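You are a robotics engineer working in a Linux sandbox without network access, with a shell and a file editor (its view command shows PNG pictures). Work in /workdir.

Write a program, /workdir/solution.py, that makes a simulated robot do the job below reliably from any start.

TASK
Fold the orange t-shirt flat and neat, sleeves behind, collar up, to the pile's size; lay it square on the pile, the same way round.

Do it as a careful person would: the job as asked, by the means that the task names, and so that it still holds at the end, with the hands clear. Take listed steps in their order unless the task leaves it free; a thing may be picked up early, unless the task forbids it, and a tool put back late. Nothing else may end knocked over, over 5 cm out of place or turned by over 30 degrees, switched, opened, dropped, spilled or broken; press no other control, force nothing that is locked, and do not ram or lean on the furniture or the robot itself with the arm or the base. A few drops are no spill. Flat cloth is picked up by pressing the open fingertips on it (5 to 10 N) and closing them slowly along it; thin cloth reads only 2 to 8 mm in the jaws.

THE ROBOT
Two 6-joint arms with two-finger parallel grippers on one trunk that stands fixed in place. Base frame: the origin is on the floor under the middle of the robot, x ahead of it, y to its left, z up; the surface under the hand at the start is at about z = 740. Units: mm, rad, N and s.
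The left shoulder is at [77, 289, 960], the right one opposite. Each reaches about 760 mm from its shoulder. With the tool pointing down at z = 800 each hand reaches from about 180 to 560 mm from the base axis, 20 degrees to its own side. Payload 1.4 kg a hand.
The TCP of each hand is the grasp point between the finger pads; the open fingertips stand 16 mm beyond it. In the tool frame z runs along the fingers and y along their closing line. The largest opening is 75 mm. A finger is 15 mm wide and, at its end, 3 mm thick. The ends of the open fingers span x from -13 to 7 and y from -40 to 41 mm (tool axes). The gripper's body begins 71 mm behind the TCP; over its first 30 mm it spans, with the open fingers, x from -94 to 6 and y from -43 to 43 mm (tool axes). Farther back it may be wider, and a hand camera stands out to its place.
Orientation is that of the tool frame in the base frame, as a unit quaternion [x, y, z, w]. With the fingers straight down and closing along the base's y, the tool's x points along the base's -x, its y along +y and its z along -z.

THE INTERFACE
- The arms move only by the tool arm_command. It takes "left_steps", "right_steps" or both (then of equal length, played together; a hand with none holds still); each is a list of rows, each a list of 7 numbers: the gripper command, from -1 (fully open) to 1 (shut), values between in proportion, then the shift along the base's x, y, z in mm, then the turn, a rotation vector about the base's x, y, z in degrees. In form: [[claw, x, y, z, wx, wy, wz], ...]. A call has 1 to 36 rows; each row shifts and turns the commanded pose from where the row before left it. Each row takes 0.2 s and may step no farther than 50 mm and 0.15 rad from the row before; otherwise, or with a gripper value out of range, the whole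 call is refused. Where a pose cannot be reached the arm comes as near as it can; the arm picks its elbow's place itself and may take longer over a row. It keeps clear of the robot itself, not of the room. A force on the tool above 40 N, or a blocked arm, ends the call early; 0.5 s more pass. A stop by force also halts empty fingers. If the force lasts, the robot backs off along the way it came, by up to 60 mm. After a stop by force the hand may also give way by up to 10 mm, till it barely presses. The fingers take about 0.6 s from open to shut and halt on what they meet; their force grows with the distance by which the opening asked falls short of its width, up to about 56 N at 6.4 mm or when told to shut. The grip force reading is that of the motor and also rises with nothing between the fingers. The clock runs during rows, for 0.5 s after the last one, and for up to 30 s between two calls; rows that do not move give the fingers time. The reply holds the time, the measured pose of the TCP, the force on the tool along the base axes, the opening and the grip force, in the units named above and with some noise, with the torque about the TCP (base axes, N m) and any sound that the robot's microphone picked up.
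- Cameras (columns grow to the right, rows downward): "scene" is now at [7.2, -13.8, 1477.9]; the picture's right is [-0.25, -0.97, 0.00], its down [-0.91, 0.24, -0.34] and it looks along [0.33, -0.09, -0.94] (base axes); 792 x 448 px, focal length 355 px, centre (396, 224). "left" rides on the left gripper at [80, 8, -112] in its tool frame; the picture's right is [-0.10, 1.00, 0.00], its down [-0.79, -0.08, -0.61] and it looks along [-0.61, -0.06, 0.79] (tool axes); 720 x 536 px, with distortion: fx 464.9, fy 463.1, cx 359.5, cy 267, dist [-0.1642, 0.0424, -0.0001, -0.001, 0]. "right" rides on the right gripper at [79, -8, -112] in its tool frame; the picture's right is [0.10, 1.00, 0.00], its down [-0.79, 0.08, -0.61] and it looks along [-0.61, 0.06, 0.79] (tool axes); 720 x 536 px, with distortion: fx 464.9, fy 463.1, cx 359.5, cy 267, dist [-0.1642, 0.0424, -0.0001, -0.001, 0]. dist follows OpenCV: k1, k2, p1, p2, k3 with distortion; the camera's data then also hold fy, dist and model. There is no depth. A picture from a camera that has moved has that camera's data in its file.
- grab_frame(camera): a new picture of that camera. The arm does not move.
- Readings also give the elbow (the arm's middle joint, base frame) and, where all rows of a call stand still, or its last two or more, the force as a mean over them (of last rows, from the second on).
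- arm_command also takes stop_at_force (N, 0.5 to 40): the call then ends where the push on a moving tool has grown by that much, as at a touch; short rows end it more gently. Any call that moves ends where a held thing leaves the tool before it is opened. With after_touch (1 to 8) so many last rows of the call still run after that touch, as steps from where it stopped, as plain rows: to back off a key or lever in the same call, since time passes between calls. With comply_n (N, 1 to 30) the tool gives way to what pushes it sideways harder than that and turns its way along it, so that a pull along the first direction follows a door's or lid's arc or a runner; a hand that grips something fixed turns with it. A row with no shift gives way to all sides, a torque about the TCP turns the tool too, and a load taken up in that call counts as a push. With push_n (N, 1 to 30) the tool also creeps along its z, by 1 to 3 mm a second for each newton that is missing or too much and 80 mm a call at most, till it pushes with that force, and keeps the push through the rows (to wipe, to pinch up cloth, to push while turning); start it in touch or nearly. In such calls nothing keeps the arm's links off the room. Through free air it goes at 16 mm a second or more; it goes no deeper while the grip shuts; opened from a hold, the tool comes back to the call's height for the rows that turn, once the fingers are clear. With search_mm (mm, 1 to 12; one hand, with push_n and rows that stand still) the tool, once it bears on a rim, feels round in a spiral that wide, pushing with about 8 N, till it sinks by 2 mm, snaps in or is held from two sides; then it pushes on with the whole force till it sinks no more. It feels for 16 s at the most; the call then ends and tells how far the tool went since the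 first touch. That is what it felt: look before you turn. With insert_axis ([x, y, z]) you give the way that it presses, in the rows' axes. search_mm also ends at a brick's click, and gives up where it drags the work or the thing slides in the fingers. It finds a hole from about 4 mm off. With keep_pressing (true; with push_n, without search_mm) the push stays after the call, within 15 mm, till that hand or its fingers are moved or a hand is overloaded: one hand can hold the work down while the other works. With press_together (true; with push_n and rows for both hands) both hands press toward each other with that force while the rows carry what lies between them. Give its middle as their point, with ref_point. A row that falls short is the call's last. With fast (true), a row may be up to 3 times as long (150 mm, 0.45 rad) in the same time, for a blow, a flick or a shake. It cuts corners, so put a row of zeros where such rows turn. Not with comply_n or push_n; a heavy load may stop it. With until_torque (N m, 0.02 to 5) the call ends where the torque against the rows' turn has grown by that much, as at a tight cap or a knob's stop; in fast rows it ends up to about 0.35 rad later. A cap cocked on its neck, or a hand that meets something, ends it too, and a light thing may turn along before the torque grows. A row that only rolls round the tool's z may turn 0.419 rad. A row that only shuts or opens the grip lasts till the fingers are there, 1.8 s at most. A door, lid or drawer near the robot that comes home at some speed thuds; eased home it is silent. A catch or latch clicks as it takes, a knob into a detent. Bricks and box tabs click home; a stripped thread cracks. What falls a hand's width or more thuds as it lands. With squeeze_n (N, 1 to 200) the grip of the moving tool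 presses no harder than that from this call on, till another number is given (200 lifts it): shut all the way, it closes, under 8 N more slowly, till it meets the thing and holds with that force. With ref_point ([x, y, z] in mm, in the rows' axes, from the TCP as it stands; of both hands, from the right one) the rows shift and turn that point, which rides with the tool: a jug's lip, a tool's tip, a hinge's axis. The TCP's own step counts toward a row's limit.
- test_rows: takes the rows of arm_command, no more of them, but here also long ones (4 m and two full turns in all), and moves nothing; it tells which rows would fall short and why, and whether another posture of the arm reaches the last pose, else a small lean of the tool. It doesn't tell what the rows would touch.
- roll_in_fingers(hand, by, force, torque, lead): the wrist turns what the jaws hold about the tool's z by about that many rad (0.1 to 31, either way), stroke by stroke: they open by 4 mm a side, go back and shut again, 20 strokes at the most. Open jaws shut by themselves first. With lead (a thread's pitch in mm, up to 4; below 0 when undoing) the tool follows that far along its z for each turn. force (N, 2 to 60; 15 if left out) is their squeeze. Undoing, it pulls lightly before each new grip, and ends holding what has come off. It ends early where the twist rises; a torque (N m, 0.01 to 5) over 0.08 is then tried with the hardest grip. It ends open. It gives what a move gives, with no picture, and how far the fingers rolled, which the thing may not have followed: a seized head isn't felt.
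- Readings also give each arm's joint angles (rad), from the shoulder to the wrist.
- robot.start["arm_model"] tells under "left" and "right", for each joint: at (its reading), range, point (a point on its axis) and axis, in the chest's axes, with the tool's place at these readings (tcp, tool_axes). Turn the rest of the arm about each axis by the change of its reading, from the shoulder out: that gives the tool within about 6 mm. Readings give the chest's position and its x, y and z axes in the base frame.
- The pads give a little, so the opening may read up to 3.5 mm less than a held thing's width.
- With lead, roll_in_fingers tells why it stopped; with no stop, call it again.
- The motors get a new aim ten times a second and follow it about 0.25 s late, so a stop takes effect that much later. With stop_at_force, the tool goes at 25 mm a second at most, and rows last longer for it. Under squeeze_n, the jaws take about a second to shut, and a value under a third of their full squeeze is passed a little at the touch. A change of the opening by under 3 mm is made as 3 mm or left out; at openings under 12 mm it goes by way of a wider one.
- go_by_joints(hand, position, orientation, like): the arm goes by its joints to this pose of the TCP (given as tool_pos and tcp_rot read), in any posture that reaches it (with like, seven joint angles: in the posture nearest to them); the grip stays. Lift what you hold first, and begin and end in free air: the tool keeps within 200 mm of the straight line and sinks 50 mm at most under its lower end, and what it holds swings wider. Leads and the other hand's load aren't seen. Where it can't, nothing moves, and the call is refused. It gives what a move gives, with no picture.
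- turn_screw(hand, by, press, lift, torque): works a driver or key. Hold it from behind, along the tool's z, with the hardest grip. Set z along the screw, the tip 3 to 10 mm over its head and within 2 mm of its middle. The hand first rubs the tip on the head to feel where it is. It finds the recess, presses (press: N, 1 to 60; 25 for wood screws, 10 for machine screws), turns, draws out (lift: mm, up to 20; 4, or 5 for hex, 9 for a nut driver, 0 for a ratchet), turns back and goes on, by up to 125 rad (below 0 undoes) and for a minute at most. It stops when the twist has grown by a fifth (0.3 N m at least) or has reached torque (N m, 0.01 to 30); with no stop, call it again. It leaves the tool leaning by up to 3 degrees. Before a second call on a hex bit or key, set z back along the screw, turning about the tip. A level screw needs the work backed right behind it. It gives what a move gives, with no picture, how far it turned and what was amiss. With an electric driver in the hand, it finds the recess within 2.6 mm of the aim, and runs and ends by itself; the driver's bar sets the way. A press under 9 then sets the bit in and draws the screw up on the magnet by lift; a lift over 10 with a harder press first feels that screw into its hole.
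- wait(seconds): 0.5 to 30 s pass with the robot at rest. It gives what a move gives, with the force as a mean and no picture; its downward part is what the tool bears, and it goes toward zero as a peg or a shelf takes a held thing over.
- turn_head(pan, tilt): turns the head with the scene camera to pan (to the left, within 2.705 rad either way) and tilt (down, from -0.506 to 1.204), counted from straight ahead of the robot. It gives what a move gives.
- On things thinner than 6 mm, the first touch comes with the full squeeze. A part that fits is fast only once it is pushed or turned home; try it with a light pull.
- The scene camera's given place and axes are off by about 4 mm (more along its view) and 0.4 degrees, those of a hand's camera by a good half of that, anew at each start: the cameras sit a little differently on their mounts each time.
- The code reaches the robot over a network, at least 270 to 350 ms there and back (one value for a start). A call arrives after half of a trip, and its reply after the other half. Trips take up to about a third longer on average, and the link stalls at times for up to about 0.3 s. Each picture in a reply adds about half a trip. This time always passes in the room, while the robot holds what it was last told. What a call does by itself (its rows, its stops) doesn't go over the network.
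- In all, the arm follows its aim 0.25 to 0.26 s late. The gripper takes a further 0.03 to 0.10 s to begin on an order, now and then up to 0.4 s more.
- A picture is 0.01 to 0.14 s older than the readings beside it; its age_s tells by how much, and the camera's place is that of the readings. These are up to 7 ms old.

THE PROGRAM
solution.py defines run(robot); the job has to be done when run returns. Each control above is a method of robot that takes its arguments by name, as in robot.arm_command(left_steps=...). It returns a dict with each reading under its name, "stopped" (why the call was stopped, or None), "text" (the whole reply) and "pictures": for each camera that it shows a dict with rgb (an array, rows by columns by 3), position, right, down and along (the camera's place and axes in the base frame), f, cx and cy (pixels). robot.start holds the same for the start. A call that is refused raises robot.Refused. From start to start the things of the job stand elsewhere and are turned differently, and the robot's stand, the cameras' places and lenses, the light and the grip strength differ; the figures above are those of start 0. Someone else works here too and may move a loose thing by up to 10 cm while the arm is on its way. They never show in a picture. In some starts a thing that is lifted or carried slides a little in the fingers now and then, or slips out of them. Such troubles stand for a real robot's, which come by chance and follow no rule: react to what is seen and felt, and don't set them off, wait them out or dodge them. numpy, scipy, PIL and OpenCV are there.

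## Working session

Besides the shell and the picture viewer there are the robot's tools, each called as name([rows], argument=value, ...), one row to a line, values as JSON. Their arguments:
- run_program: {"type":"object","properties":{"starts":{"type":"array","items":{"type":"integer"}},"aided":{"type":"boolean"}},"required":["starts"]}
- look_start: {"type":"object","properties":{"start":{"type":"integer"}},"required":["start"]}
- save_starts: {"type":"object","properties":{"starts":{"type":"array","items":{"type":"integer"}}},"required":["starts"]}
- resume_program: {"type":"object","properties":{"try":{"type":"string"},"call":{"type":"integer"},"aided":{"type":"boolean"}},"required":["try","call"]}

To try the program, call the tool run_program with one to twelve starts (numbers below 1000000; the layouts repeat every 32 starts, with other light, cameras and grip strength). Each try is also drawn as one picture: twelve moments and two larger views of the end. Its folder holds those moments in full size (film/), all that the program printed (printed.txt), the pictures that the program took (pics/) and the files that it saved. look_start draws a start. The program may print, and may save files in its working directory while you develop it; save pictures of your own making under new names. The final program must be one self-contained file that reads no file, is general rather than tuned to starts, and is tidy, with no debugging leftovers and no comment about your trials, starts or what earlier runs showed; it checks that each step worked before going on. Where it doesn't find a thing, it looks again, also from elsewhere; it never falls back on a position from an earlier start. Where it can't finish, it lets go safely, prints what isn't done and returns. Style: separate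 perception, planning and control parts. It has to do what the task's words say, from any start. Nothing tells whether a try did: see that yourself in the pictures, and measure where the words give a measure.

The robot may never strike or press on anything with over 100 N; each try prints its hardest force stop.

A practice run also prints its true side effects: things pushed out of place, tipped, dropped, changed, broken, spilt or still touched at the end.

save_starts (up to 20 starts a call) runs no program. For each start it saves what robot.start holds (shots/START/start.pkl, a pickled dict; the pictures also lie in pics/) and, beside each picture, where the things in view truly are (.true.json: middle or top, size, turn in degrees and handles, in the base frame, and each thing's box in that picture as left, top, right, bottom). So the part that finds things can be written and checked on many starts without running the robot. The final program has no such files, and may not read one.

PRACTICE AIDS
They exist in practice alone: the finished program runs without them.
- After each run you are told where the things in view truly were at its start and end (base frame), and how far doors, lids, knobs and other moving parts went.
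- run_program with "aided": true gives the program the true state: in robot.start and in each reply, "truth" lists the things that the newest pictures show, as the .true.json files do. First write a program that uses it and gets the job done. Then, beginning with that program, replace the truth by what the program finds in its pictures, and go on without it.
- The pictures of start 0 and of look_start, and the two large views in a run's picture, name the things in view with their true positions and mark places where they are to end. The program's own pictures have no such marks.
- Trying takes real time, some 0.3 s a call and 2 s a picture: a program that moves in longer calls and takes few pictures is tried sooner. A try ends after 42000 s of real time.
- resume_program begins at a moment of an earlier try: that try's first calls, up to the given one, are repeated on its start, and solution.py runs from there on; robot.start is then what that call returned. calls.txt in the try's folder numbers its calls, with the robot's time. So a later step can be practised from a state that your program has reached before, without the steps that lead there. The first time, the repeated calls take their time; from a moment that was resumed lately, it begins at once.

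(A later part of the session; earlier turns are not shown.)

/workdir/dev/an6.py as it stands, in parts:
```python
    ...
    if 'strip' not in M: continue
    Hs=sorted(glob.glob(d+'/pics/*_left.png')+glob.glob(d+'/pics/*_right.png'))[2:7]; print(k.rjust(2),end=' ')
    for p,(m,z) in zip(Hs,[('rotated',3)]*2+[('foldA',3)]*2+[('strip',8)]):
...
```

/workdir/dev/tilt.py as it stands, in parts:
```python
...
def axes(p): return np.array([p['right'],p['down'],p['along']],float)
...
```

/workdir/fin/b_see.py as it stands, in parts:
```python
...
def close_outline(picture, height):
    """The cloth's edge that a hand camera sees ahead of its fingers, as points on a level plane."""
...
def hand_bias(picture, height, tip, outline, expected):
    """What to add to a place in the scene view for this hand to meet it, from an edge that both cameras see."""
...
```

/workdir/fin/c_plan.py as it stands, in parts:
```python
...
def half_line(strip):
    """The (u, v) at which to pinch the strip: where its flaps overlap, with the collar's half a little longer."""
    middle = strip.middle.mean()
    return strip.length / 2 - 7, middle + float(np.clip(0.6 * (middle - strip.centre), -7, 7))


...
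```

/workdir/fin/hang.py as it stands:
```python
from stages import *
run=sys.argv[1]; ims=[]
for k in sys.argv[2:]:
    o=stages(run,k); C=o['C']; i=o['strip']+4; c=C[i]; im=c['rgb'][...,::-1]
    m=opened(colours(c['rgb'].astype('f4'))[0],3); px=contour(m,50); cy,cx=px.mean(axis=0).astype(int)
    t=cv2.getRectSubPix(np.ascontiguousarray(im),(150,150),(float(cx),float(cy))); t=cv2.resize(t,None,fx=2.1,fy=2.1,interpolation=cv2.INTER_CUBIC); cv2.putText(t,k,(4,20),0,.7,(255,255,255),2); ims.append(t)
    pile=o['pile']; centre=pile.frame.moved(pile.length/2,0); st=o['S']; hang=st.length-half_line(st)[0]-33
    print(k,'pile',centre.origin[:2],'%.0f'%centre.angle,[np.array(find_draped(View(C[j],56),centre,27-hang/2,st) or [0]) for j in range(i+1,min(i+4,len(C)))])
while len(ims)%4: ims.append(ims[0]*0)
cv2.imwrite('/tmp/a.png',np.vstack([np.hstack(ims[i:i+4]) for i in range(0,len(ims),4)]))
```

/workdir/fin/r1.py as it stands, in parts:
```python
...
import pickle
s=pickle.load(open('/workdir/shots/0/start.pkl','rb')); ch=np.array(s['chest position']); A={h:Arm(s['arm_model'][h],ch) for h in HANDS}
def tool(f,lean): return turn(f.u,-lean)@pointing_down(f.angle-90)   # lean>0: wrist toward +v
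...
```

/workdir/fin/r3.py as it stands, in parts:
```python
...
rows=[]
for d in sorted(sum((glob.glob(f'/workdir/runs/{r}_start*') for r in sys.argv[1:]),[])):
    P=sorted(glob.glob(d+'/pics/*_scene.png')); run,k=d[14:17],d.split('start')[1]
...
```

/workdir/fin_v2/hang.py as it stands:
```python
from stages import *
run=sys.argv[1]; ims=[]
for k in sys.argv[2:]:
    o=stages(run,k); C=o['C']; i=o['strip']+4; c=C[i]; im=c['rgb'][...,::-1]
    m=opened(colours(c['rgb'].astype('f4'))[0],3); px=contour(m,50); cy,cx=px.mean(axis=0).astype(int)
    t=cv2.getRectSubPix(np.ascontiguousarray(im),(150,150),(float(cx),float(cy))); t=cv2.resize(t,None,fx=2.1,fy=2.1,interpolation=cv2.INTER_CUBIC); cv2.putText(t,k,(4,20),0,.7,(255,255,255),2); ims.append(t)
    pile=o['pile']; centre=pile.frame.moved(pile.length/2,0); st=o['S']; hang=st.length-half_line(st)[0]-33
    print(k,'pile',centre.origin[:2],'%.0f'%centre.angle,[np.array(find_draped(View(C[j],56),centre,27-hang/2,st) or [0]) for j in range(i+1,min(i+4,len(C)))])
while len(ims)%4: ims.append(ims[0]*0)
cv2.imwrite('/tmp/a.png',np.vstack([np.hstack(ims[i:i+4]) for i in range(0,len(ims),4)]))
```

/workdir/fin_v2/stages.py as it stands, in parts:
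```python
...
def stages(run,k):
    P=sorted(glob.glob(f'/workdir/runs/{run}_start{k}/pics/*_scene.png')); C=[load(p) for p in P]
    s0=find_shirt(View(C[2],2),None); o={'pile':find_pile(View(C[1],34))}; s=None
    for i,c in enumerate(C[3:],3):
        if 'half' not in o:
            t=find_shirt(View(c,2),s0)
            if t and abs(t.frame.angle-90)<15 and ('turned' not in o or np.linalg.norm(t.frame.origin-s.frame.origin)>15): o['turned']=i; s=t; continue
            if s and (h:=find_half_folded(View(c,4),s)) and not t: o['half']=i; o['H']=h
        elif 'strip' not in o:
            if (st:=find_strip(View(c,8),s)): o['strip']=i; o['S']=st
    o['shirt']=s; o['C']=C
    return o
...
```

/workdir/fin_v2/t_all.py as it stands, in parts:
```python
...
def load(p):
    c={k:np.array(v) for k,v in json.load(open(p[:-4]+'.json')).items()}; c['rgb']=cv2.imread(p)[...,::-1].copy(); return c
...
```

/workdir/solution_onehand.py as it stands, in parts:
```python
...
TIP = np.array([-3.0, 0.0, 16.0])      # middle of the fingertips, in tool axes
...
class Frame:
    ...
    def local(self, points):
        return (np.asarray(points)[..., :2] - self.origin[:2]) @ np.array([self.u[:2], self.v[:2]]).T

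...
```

View /tmp/b.png

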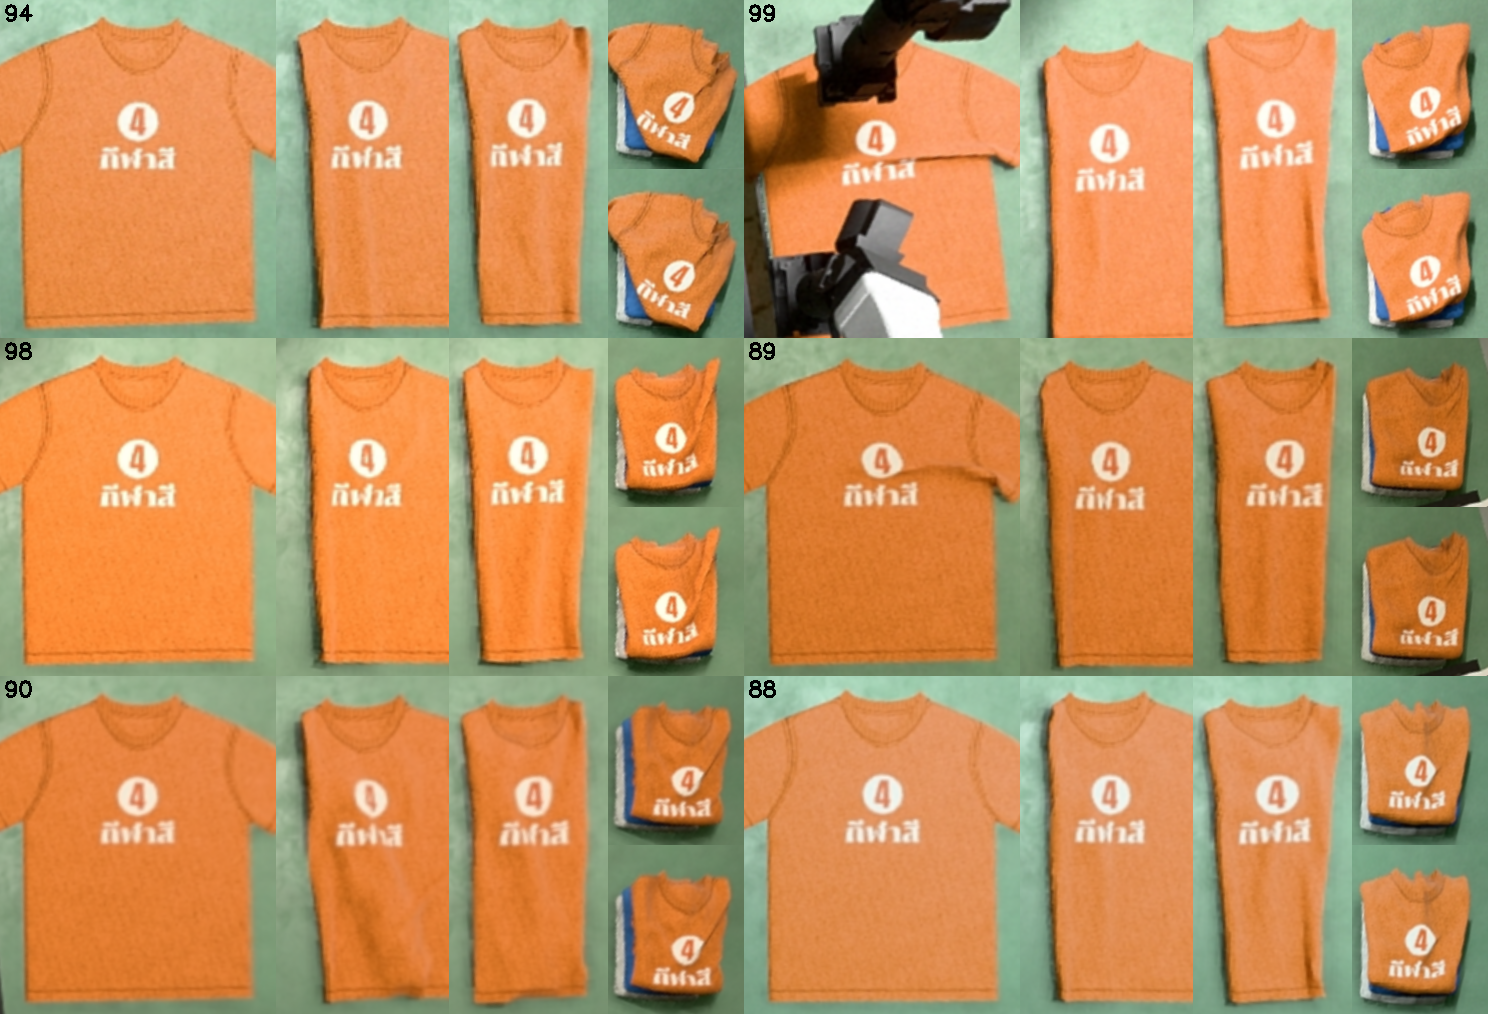

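View /tmp/a.png

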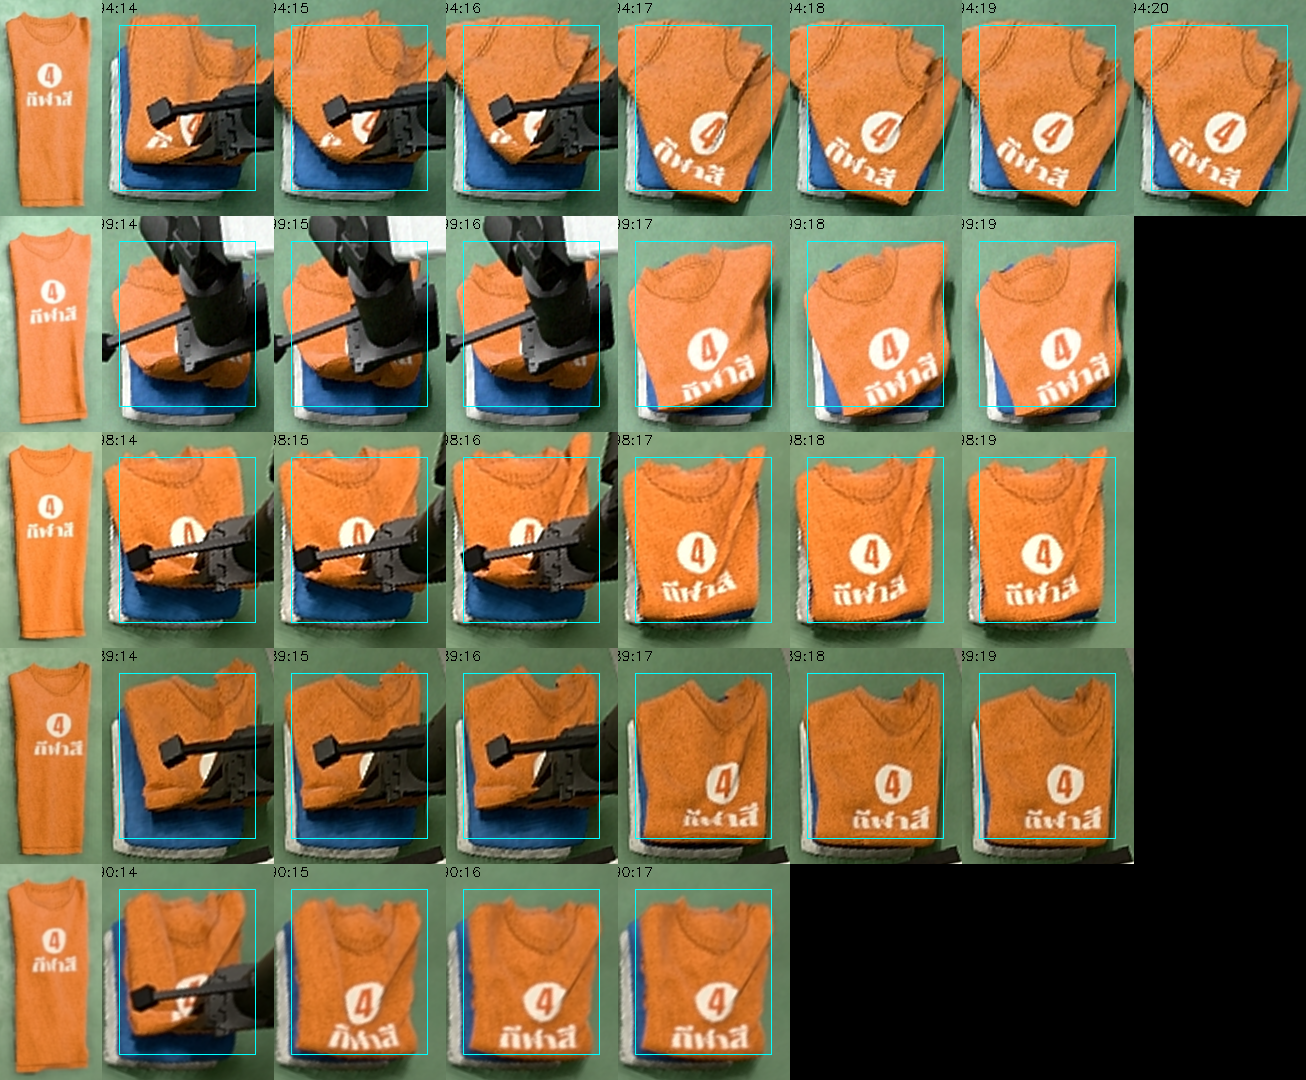

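```bash
cd /workdir/fin; cat > tries.py <<'EOF'
from stages import *
for d in sorted(sum((glob.glob(f'/workdir/runs/{r}_start*') for r in sys.argv[1:]),[])):
    run,k=d[14:17],d.split('start')[1]
    L=[l.split() for l in open(d+'/calls.txt')]; seq=''.join('a' if 'arm' in l[-1] else 'g' if 'grab' in l[-1] else 'h' for l in L)
    import re
    o=stages(run,k); st=o['S']
    print(run,k,'W %.0f pinch %.0f'%(np.ptp(st.middle),half_line(st)[1]),re.sub('a+',lambda m:f' {len(m.group())} ',seq))
EOF
python tries.py 024 025; grep -h "pinch<pick_up" ../runs/023_start*/log.txt | grep -E "\(1[0-9]\)" | cut -c1-110 | head -50; python hang.py 025 $(seq 88 99)
```

```text
024 76 W 155 pinch 2 h 1 gg 1 g 3 g 1 ggg 6 gg 1 ggg 6 ggg 1 gg 5 g 1 g 3 g 13 gg
024 77 W 164 pinch 2 h 1 gg 1 g 4 g 1 ggg 6 gg 1 ggg 6 ggg 1 gg 13 g 1 g 8 g 13 gg
024 78 W 158 pinch -0 h 1 gg 1 g 3 g 1 ggg 6 gg 1 ggg 6 ggg 1 gg 9 g 1 g 2 g 3 g 13 g 9 g 9 g
024 79 W 162 pinch 1 h 1 gg 1 g 3 g 1 ggg 6 gg 1 ggg 6 ggg 1 gg 13 g 1 g 2 g 2 g 3 g 13 gg
024 80 W 155 pinch 2 h 1 gg 1 g 4 g 1 ggg 6 gg 1 ggg 6 ggg 1 gg 5 g 1 g 3 g 13 gg
024 81 W 164 pinch 8 h 1 gg 1 g 3 g 1 ggg 6 gg 1 ggg 6 ggg 1 gg 9 g 1 g 2 g 2 g 9 g 13 g 9 g 9 g
024 82 W 158 pinch 2 h 1 gg 1 g 4 g 1 ggg 6 gg 1 ggg 6 ggg 1 gg 5 g 1 g 2 g 3 g 13 gg
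024 83 W 160 pinch -1 h 1 gg 1 g 4 g 1 ggg 6 gg 1 ggg 6 ggg 1 gg 13 g 1 g 2 g 3 g 13 gg
024 84 W 166 pinch 1 h 1 gg 1 g 4 g 1 ggg 14 gg 1 ggg 6 ggg 1 gg 5 g 1 g 3 g 13 gg
024 85 W 157 pinch -1 h 1 gg 1 g 3 g 1 ggg 14 gg 1 ggg 6 ggg 1 gg 5 g 1 g 2 g 3 g 13 gg
024 86 W 161 pinch 4 h 1 gg 1 g 4 g 1 ggg 10 gg 1 ggg 6 ggg 1 gg 5 g 1 g 2 g 3 g 13 gg
024 87 W 160 pinch 0 h 1 gg 1 g 3 g 1 ggg 14 gg 1 ggg 6 ggg 1 gg 25 g 1 g 2 g 2 g 3 g 13 gg
025 88 W 161 pinch -0 h 1 gg 1 g 4 g 1 ggg 10 gg 1 ggg 14 ggg 1 gg 9 g 1 g 2 g 2 g 3 g 13 g 9 gg
025 89 W 162 pinch 8 h 1 gg 1 g 4 g 1 ggg 14 gg 1 ggg 6 ggg 1 gg 9 g 1 g 2 g 2 g 3 g 13 gg
025 90 W 167 pinch 1 h 1 gg 1 g 4 g 1 ggg 6 gg 1 ggg 6 ggg 1 gg 5 g 1 g 3 g 13 gg
025 91 W 169 pinch -1 h 1 gg 1 g 4 g 1 ggg 6 gg 1 ggg 6 ggg 1 gg 25 g 1 g 2 g 3 g 13 gg
025 92 W 158 pinch -2 h 1 gg 1 g 4 g 1 ggg 6 gg 1 ggg 6 ggg 1 gg 5 g 1 g 3 g 13 gg
025 93 W 164 pinch -4 h 1 gg 1 g 4 g 1 ggg 6 gg 1 ggg 6 ggg 1 gg 9 g 1 g 3 g 13 gg
025 94 W 161 pinch -5 h 1 gg 1 g 4 g 1 ggg 10 gg 1 ggg 6 ggg 1 gg 13 g 1 g 2 g 2 g 3 g 13 g 9 g 9 g
025 95 W 165 pinch -3 h 1 gg 1 g 4 g 1 ggg 6 gg 1 ggg 6 ggg 1 gg 13 g 1 g 2 g 3 g 13 gg
025 96 W 159 pinch -5 h 1 gg 1 g 4 g 1 ggg 6 gg 1 ggg 6 ggg 1 gg 5 g 1 g 2 g 3 g 13 gg
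025 97 W 149 pinch 1 h 1 gg 1 g 3 g 1 ggg 6 gg 1 ggg 6 ggg 1 gg 5 g 1 g 2 g 2 g 3 g 13 gg
025 98 W 164 pinch -3 h 1 gg 1 g 3 g 1 ggg 6 gg 1 ggg 6 ggg 1 gg 13 g 1 g 2 g 2 g 3 g 13 gg
025 99 W 157 pinch 1 h 1 gg 1 g 4 g 1 ggg 6 gg 1 ggg 6 ggg 1 gg 9 g 1 g 2 g 2 g 9 g 13 gg
t=77.9 pinch<pick_up(12)  | r [383.  52. 746.] F[ 2.  2. 10.] w8.1
t=79.2 pinch<pick_up(12)  | r [395.  36. 748.] F[1. 3. 9.] w7.0
t=83.3 pinch<pick_up(16)  | r [388.  22. 758.] F[ 2.  2. -2.] w72.4
t=89.8 pinch<pick_up(12)  | r [396.  35. 748.] F[3. 2. 8.] w7.5
t=96.6 pinch<pick_up(12)  | r [413.  36. 745.] F[-6. -4. 10.] w8.4
t=86.2 pinch<pick_up(12)  | r [409.  32. 744.] F[-0.  1.  8.] w8.4
t=79.2 pinch<pick_up(12)  | r [387.  11. 744.] F[4. 3. 8.] w7.0
t=83.2 pinch<pick_up(16)  | r [383.   4. 756.] F[ 7.  6. -2.] w71.8
t=89.7 pinch<pick_up(12)  | r [390.  12. 745.] F[ 4.  2. 10.] w7.3
t=84.4 pinch<pick_up(12)  | r [423. 138. 749.] F[-2. -3.  8.] w7.5
t=84.3 pinch<pick_up(12)  | r [414. 143. 751.] F[-3. -4.  8.] w7.5
t=81.0 pinch<pick_up(12)  | r [396.  28. 746.] F[-3. -3. 10.] w7.9
t=73.2 pinch<pick_up(12)  | r [389.  35. 747.] F[2. 2. 7.] w8.2
t=97.1 pinch<pick_up(12)  | r [386.  33. 745.] F[-1. -2. 10.] w7.5
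t=98.5 pinch<pick_up(12)  | r [410.  25. 745.] F[-3. -3. 10.] w8.0
t=102.5 pinch<pick_up(12)  | r [469.  57. 749.] F[-5. -5.  9.] w7.5
88 pile [ 403. -347.] -3 [array([130.,  17., -10.]), array([126.,  14.,  -4.]), array([126.,   8.,  -6.])]
89 pile [ 313. -402.] -15 [array([136.,  -6., -19.]), array([130.,   9.,   1.]), array([132.,   2.,   1.])]
90 pile [ 377. -314.] 15 [array([124.,   0.,  -5.]), array([112.,   0.,   3.]), array([108.,  -8.,  -4.])]
91 pile [ 379. -327.] -3 [array([124.,  20.,   5.]), array([122.,   7.,  -7.]), array([120.,   8.,  -3.])]
92 pile [ 442. -330.] 10 [array([115.,   3., -11.]), array([106.,   1.,  -6.]), array([106.,  -1.,  -7.])]
93 pile [ 372. -354.] -7 [array([116.,   1.,  -7.]), array([112.,   1.,   2.]), array([108.,   1.,   0.])]
94 pile [ 343. -362.] -4 [array([126., -10.,   5.]), array([124.,  25.,  -8.]), array([124.,  22., -10.])]
95 pile [ 408. -399.] 15 [array([118.,  18.,  12.]), array([118.,   3.,  -4.]), array([110.,   4.,  -0.])]
96 pile [ 302. -460.] 0 [array([122.,  32.,  28.]), array([118.,   2.,   0.]), array([112.,   3.,   0.])]
97 pile [ 366. -375.] -0 [array([116.,  13.,  -1.]), array([117.,   9.,  -3.]), array([116.,   9.,   1.])]
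98 pile [ 397. -276.] 16 [array([124.,  20.,  -6.]), array([124.,  16.,  -6.]), array([133.,  17.,  -2.])]
99 pile [ 398. -249.] -8 [array([102.,  19.,  -2.]), array([100.,  21.,   1.]), array([96., 17., -3.])]
```

View /tmp/a.png

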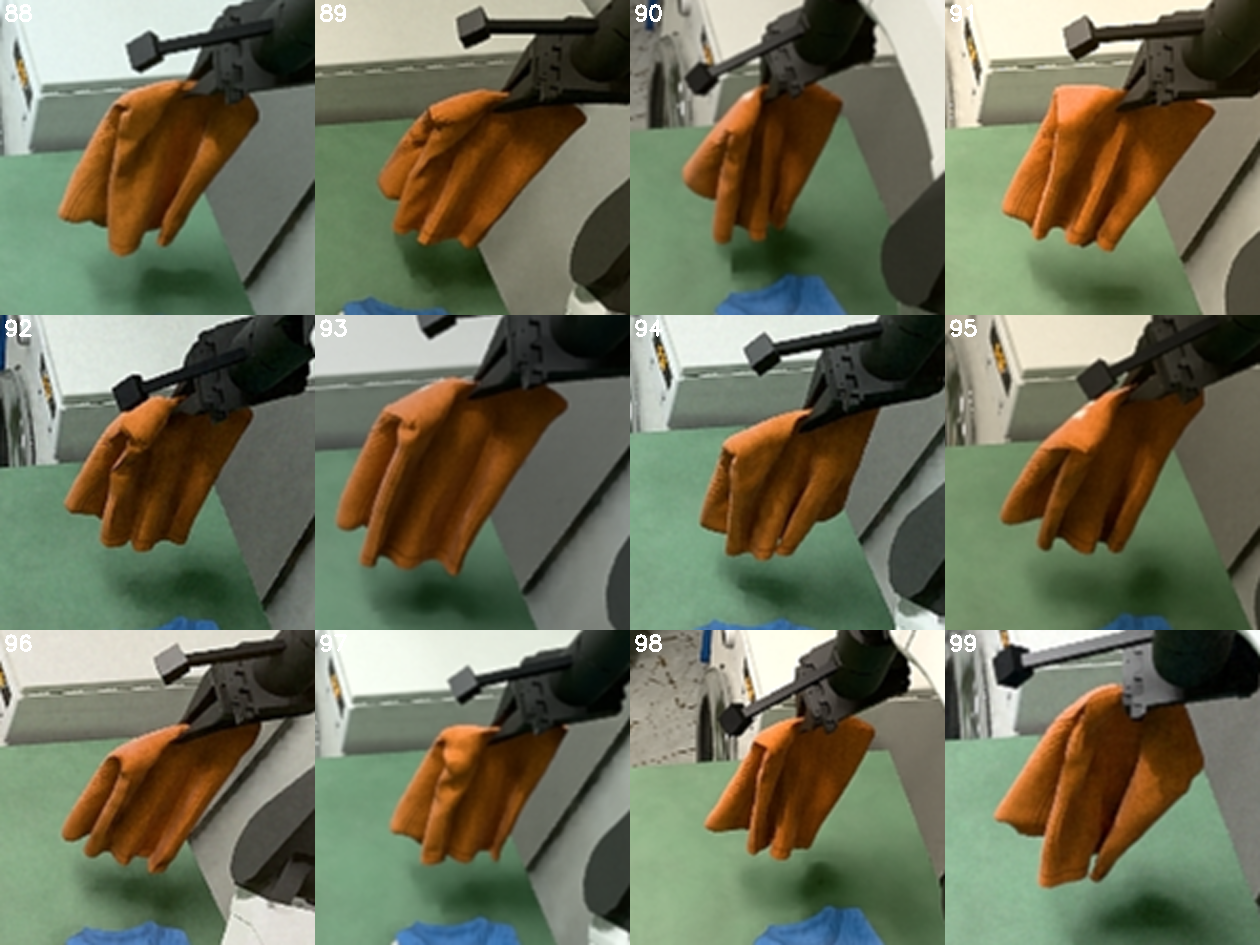

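```bash
cd /workdir/fin; cat > r6.py <<'EOF'
from r1 import *
from stages import stages
ims=[]
for run,k in [('025',k) for k in range(88,100)]+[('024',k) for k in (78,81,87)]:
    o=stages(run,k); st=o['S']; d=f'/workdir/runs/{run}_start{k}'
    P=[p for p in sorted(glob.glob(d+'/pics/*_right.png'))][1:]; out=[]
    for p in P:
        c=load(p); axes=np.array([c['right'],c['down'],c['along']]).T@np.linalg.inv(np.array([[0.10,1,0],[-.79,.08,-.61],[-.61,.06,.79]]).T); tip=c['position']+axes@(TIP-[79,-8,-112])
        if p==P[-1]:
            b=hand_bias(c,8,tip,st.outline,np.zeros(2)); pts=close_outline(c,8); q=st.frame.local(pts)
            print(run,k,'tip',tip,st.frame.local(tip),'lean %.0f'%math.degrees(math.acos(-axes[2,2]/np.linalg.norm(axes[:,2]))),'bias v',None if b is None else np.round(b@st.frame.v[:2]),'edge u',q[:,0].min().round(),q[:,0].max().round(),'v',np.percentile(q[:,1],[5,50,95]),len(P))
            im=cv2.resize(c['rgb'][...,::-1],None,fx=.36,fy=.36); cv2.putText(im,str(k),(4,20),0,.7,(255,255,255),2); ims.append(im)
cv2.imwrite('/tmp/a.png',np.vstack([np.hstack(ims[i:i+5]) for i in range(0,15,5)]))
EOF
python r6.py; grep -E "pick_up" ../runs/023_start67/log.txt ../runs/023_start66/log.txt ../runs/023_start68/log.txt -h | grep -v snap | cut -c1-110; ls ../runs/025_start99/film ../runs/025_start94/film | tr '\n' ' '; sed -n 36,50p ../runs/025_start99/calls.txt | tr '\n' ';'; echo; sed -n 40,60p ../runs/025_start94/calls.txt | tr '\n' ';'
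```

```text
025 88 tip [377.  55. 784.] [211.  37.] lean 5 bias v -4.0 edge u 83.0 342.0 v [45. 77. 84.] 3
025 89 tip [362.  30. 781.] [209.  33.] lean 2 bias v -8.0 edge u 80.0 339.0 v [68. 75. 81.] 3
025 90 tip [352. 109. 786.] [223.  37.] lean 11 bias v -4.0 edge u 97.0 342.0 v [74. 78. 87.] 3
025 91 tip [369.  57. 785.] [211.  31.] lean 3 bias v -2.0 edge u 84.0 335.0 v [74. 82. 91.] 3
025 92 tip [364.  64. 782.] [212.  42.] lean 5 bias v -1.0 edge u 83.0 340.0 v [65. 77. 92.] 3
025 93 tip [355.  33. 785.] [222.  54.] lean 1 bias v 10.0 edge u 91.0 355.0 v [64. 91. 98.] 3
025 94 tip [365.  17. 786.] [221.  55.] lean 1 bias v 13.0 edge u 92.0 362.0 v [93. 94. 96.] 3
025 95 tip [377.  24. 783.] [215.  57.] lean 2 bias v 13.0 edge u 83.0 347.0 v [ 88.  94. 104.] 3
025 96 tip [363.  31. 786.] [218.  48.] lean 1 bias v 10.0 edge u 86.0 350.0 v [ 81.  91. 100.] 3
025 97 tip [359.  22. 781.] [211.  42.] lean 2 bias v 8.0 edge u 86.0 347.0 v [80. 82. 86.] 3
025 98 tip [360. 109. 786.] [217.  51.] lean 16 bias v 5.0 edge u 93.0 340.0 v [82. 87. 93.] 3
025 99 tip [357. 135. 783.] [228.  39.] lean 22 bias v 1.0 edge u 115.0 339.0 v [77. 80. 83.] 3
024 78 tip [362.  35. 784.] [224.  43.] lean 1 bias v 3.0 edge u 91.0 355.0 v [76. 83. 93.] 3
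024 81 tip [346.  43. 781.] [225.  54.] lean 1 bias v 14.0 edge u 98.0 358.0 v [ 92.  97. 100.] 3
024 87 tip [367.  29. 783.] [206.  31.] lean 1 bias v -10.0 edge u 76.0 339.0 v [67. 70. 79.] 3
t=81.1 pinch<pick_up(5)  | r [407. 135. 750.] F[-2. -2.  9.] w72.1
t=84.3 pinch<pick_up(12)  | r [414. 143. 751.] F[-3. -4.  8.] w7.5
t=87.3 pick_up<lay_on_pile(11)  | r [ 414.  154. 1009.] F[ 0.  1. -4.] w7.5
t=81.2 pinch<pick_up(5)  | r [414. 131. 749.] F[-10. -12.  11.] w72.0
t=84.4 pinch<pick_up(12)  | r [423. 138. 749.] F[-2. -3.  8.] w7.5
t=87.6 pick_up<lay_on_pile(11)  | r [ 426.  150. 1016.] F[6. 8. 3.] w7.2
t=77.7 pinch<pick_up(5)  | r [394.  25. 746.] F[-5. -4.  9.] w72.1
t=81.0 pinch<pick_up(12)  | r [396.  28. 746.] F[-3. -3. 10.] w7.9
t=84.1 pick_up<lay_on_pile(11)  | r [ 401.   38. 1020.] F[-3. -4. -5.] w7.8
../runs/025_start94/film: 00_0s.png 01_15s.png 02_26s.png 03_53s.png 04_64s.png 05_76s.png 06_93s.png 07_116s.png 08_136s.png 09_153s.png 10_179s.png 11_206s.png  ../runs/025_start99/film: 00_0s.png 01_9s.png 02_26s.png 03_44s.png 04_55s.png 05_66s.png 06_81s.png 07_98s.png 08_110s.png 09_118s.png 10_148s.png 11_157s.png 36 66.8 s grab_frame;37 73.3 s arm_command;38 73.6 s grab_frame;39 74.1 s grab_frame;40 75.5 s arm_command;41 77.3 s arm_command;42 80.6 s arm_command;43 84.6 s arm_command;44 85.9 s arm_command;45 87.8 s arm_command;46 91.0 s arm_command;47 94.0 s arm_command;48 97.7 s arm_command;49 98.0 s grab_frame;50 102.3 s arm_command;
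40 76.2 s grab_frame;41 79.8 s arm_command;42 80.2 s grab_frame;43 80.8 s grab_frame;44 82.4 s arm_command;45 84.3 s arm_command;46 87.7 s arm_command;47 91.8 s arm_command;48 93.0 s arm_command;49 95.0 s arm_command;50 98.3 s arm_command;51 102.4 s arm_command;52 103.8 s arm_command;53 105.7 s arm_command;54 108.9 s arm_command;55 112.1 s arm_command;56 115.4 s arm_command;57 115.8 s grab_frame;58 120.2 s arm_command;59 120.5 s grab_frame;60 124.0 s arm_command;
```

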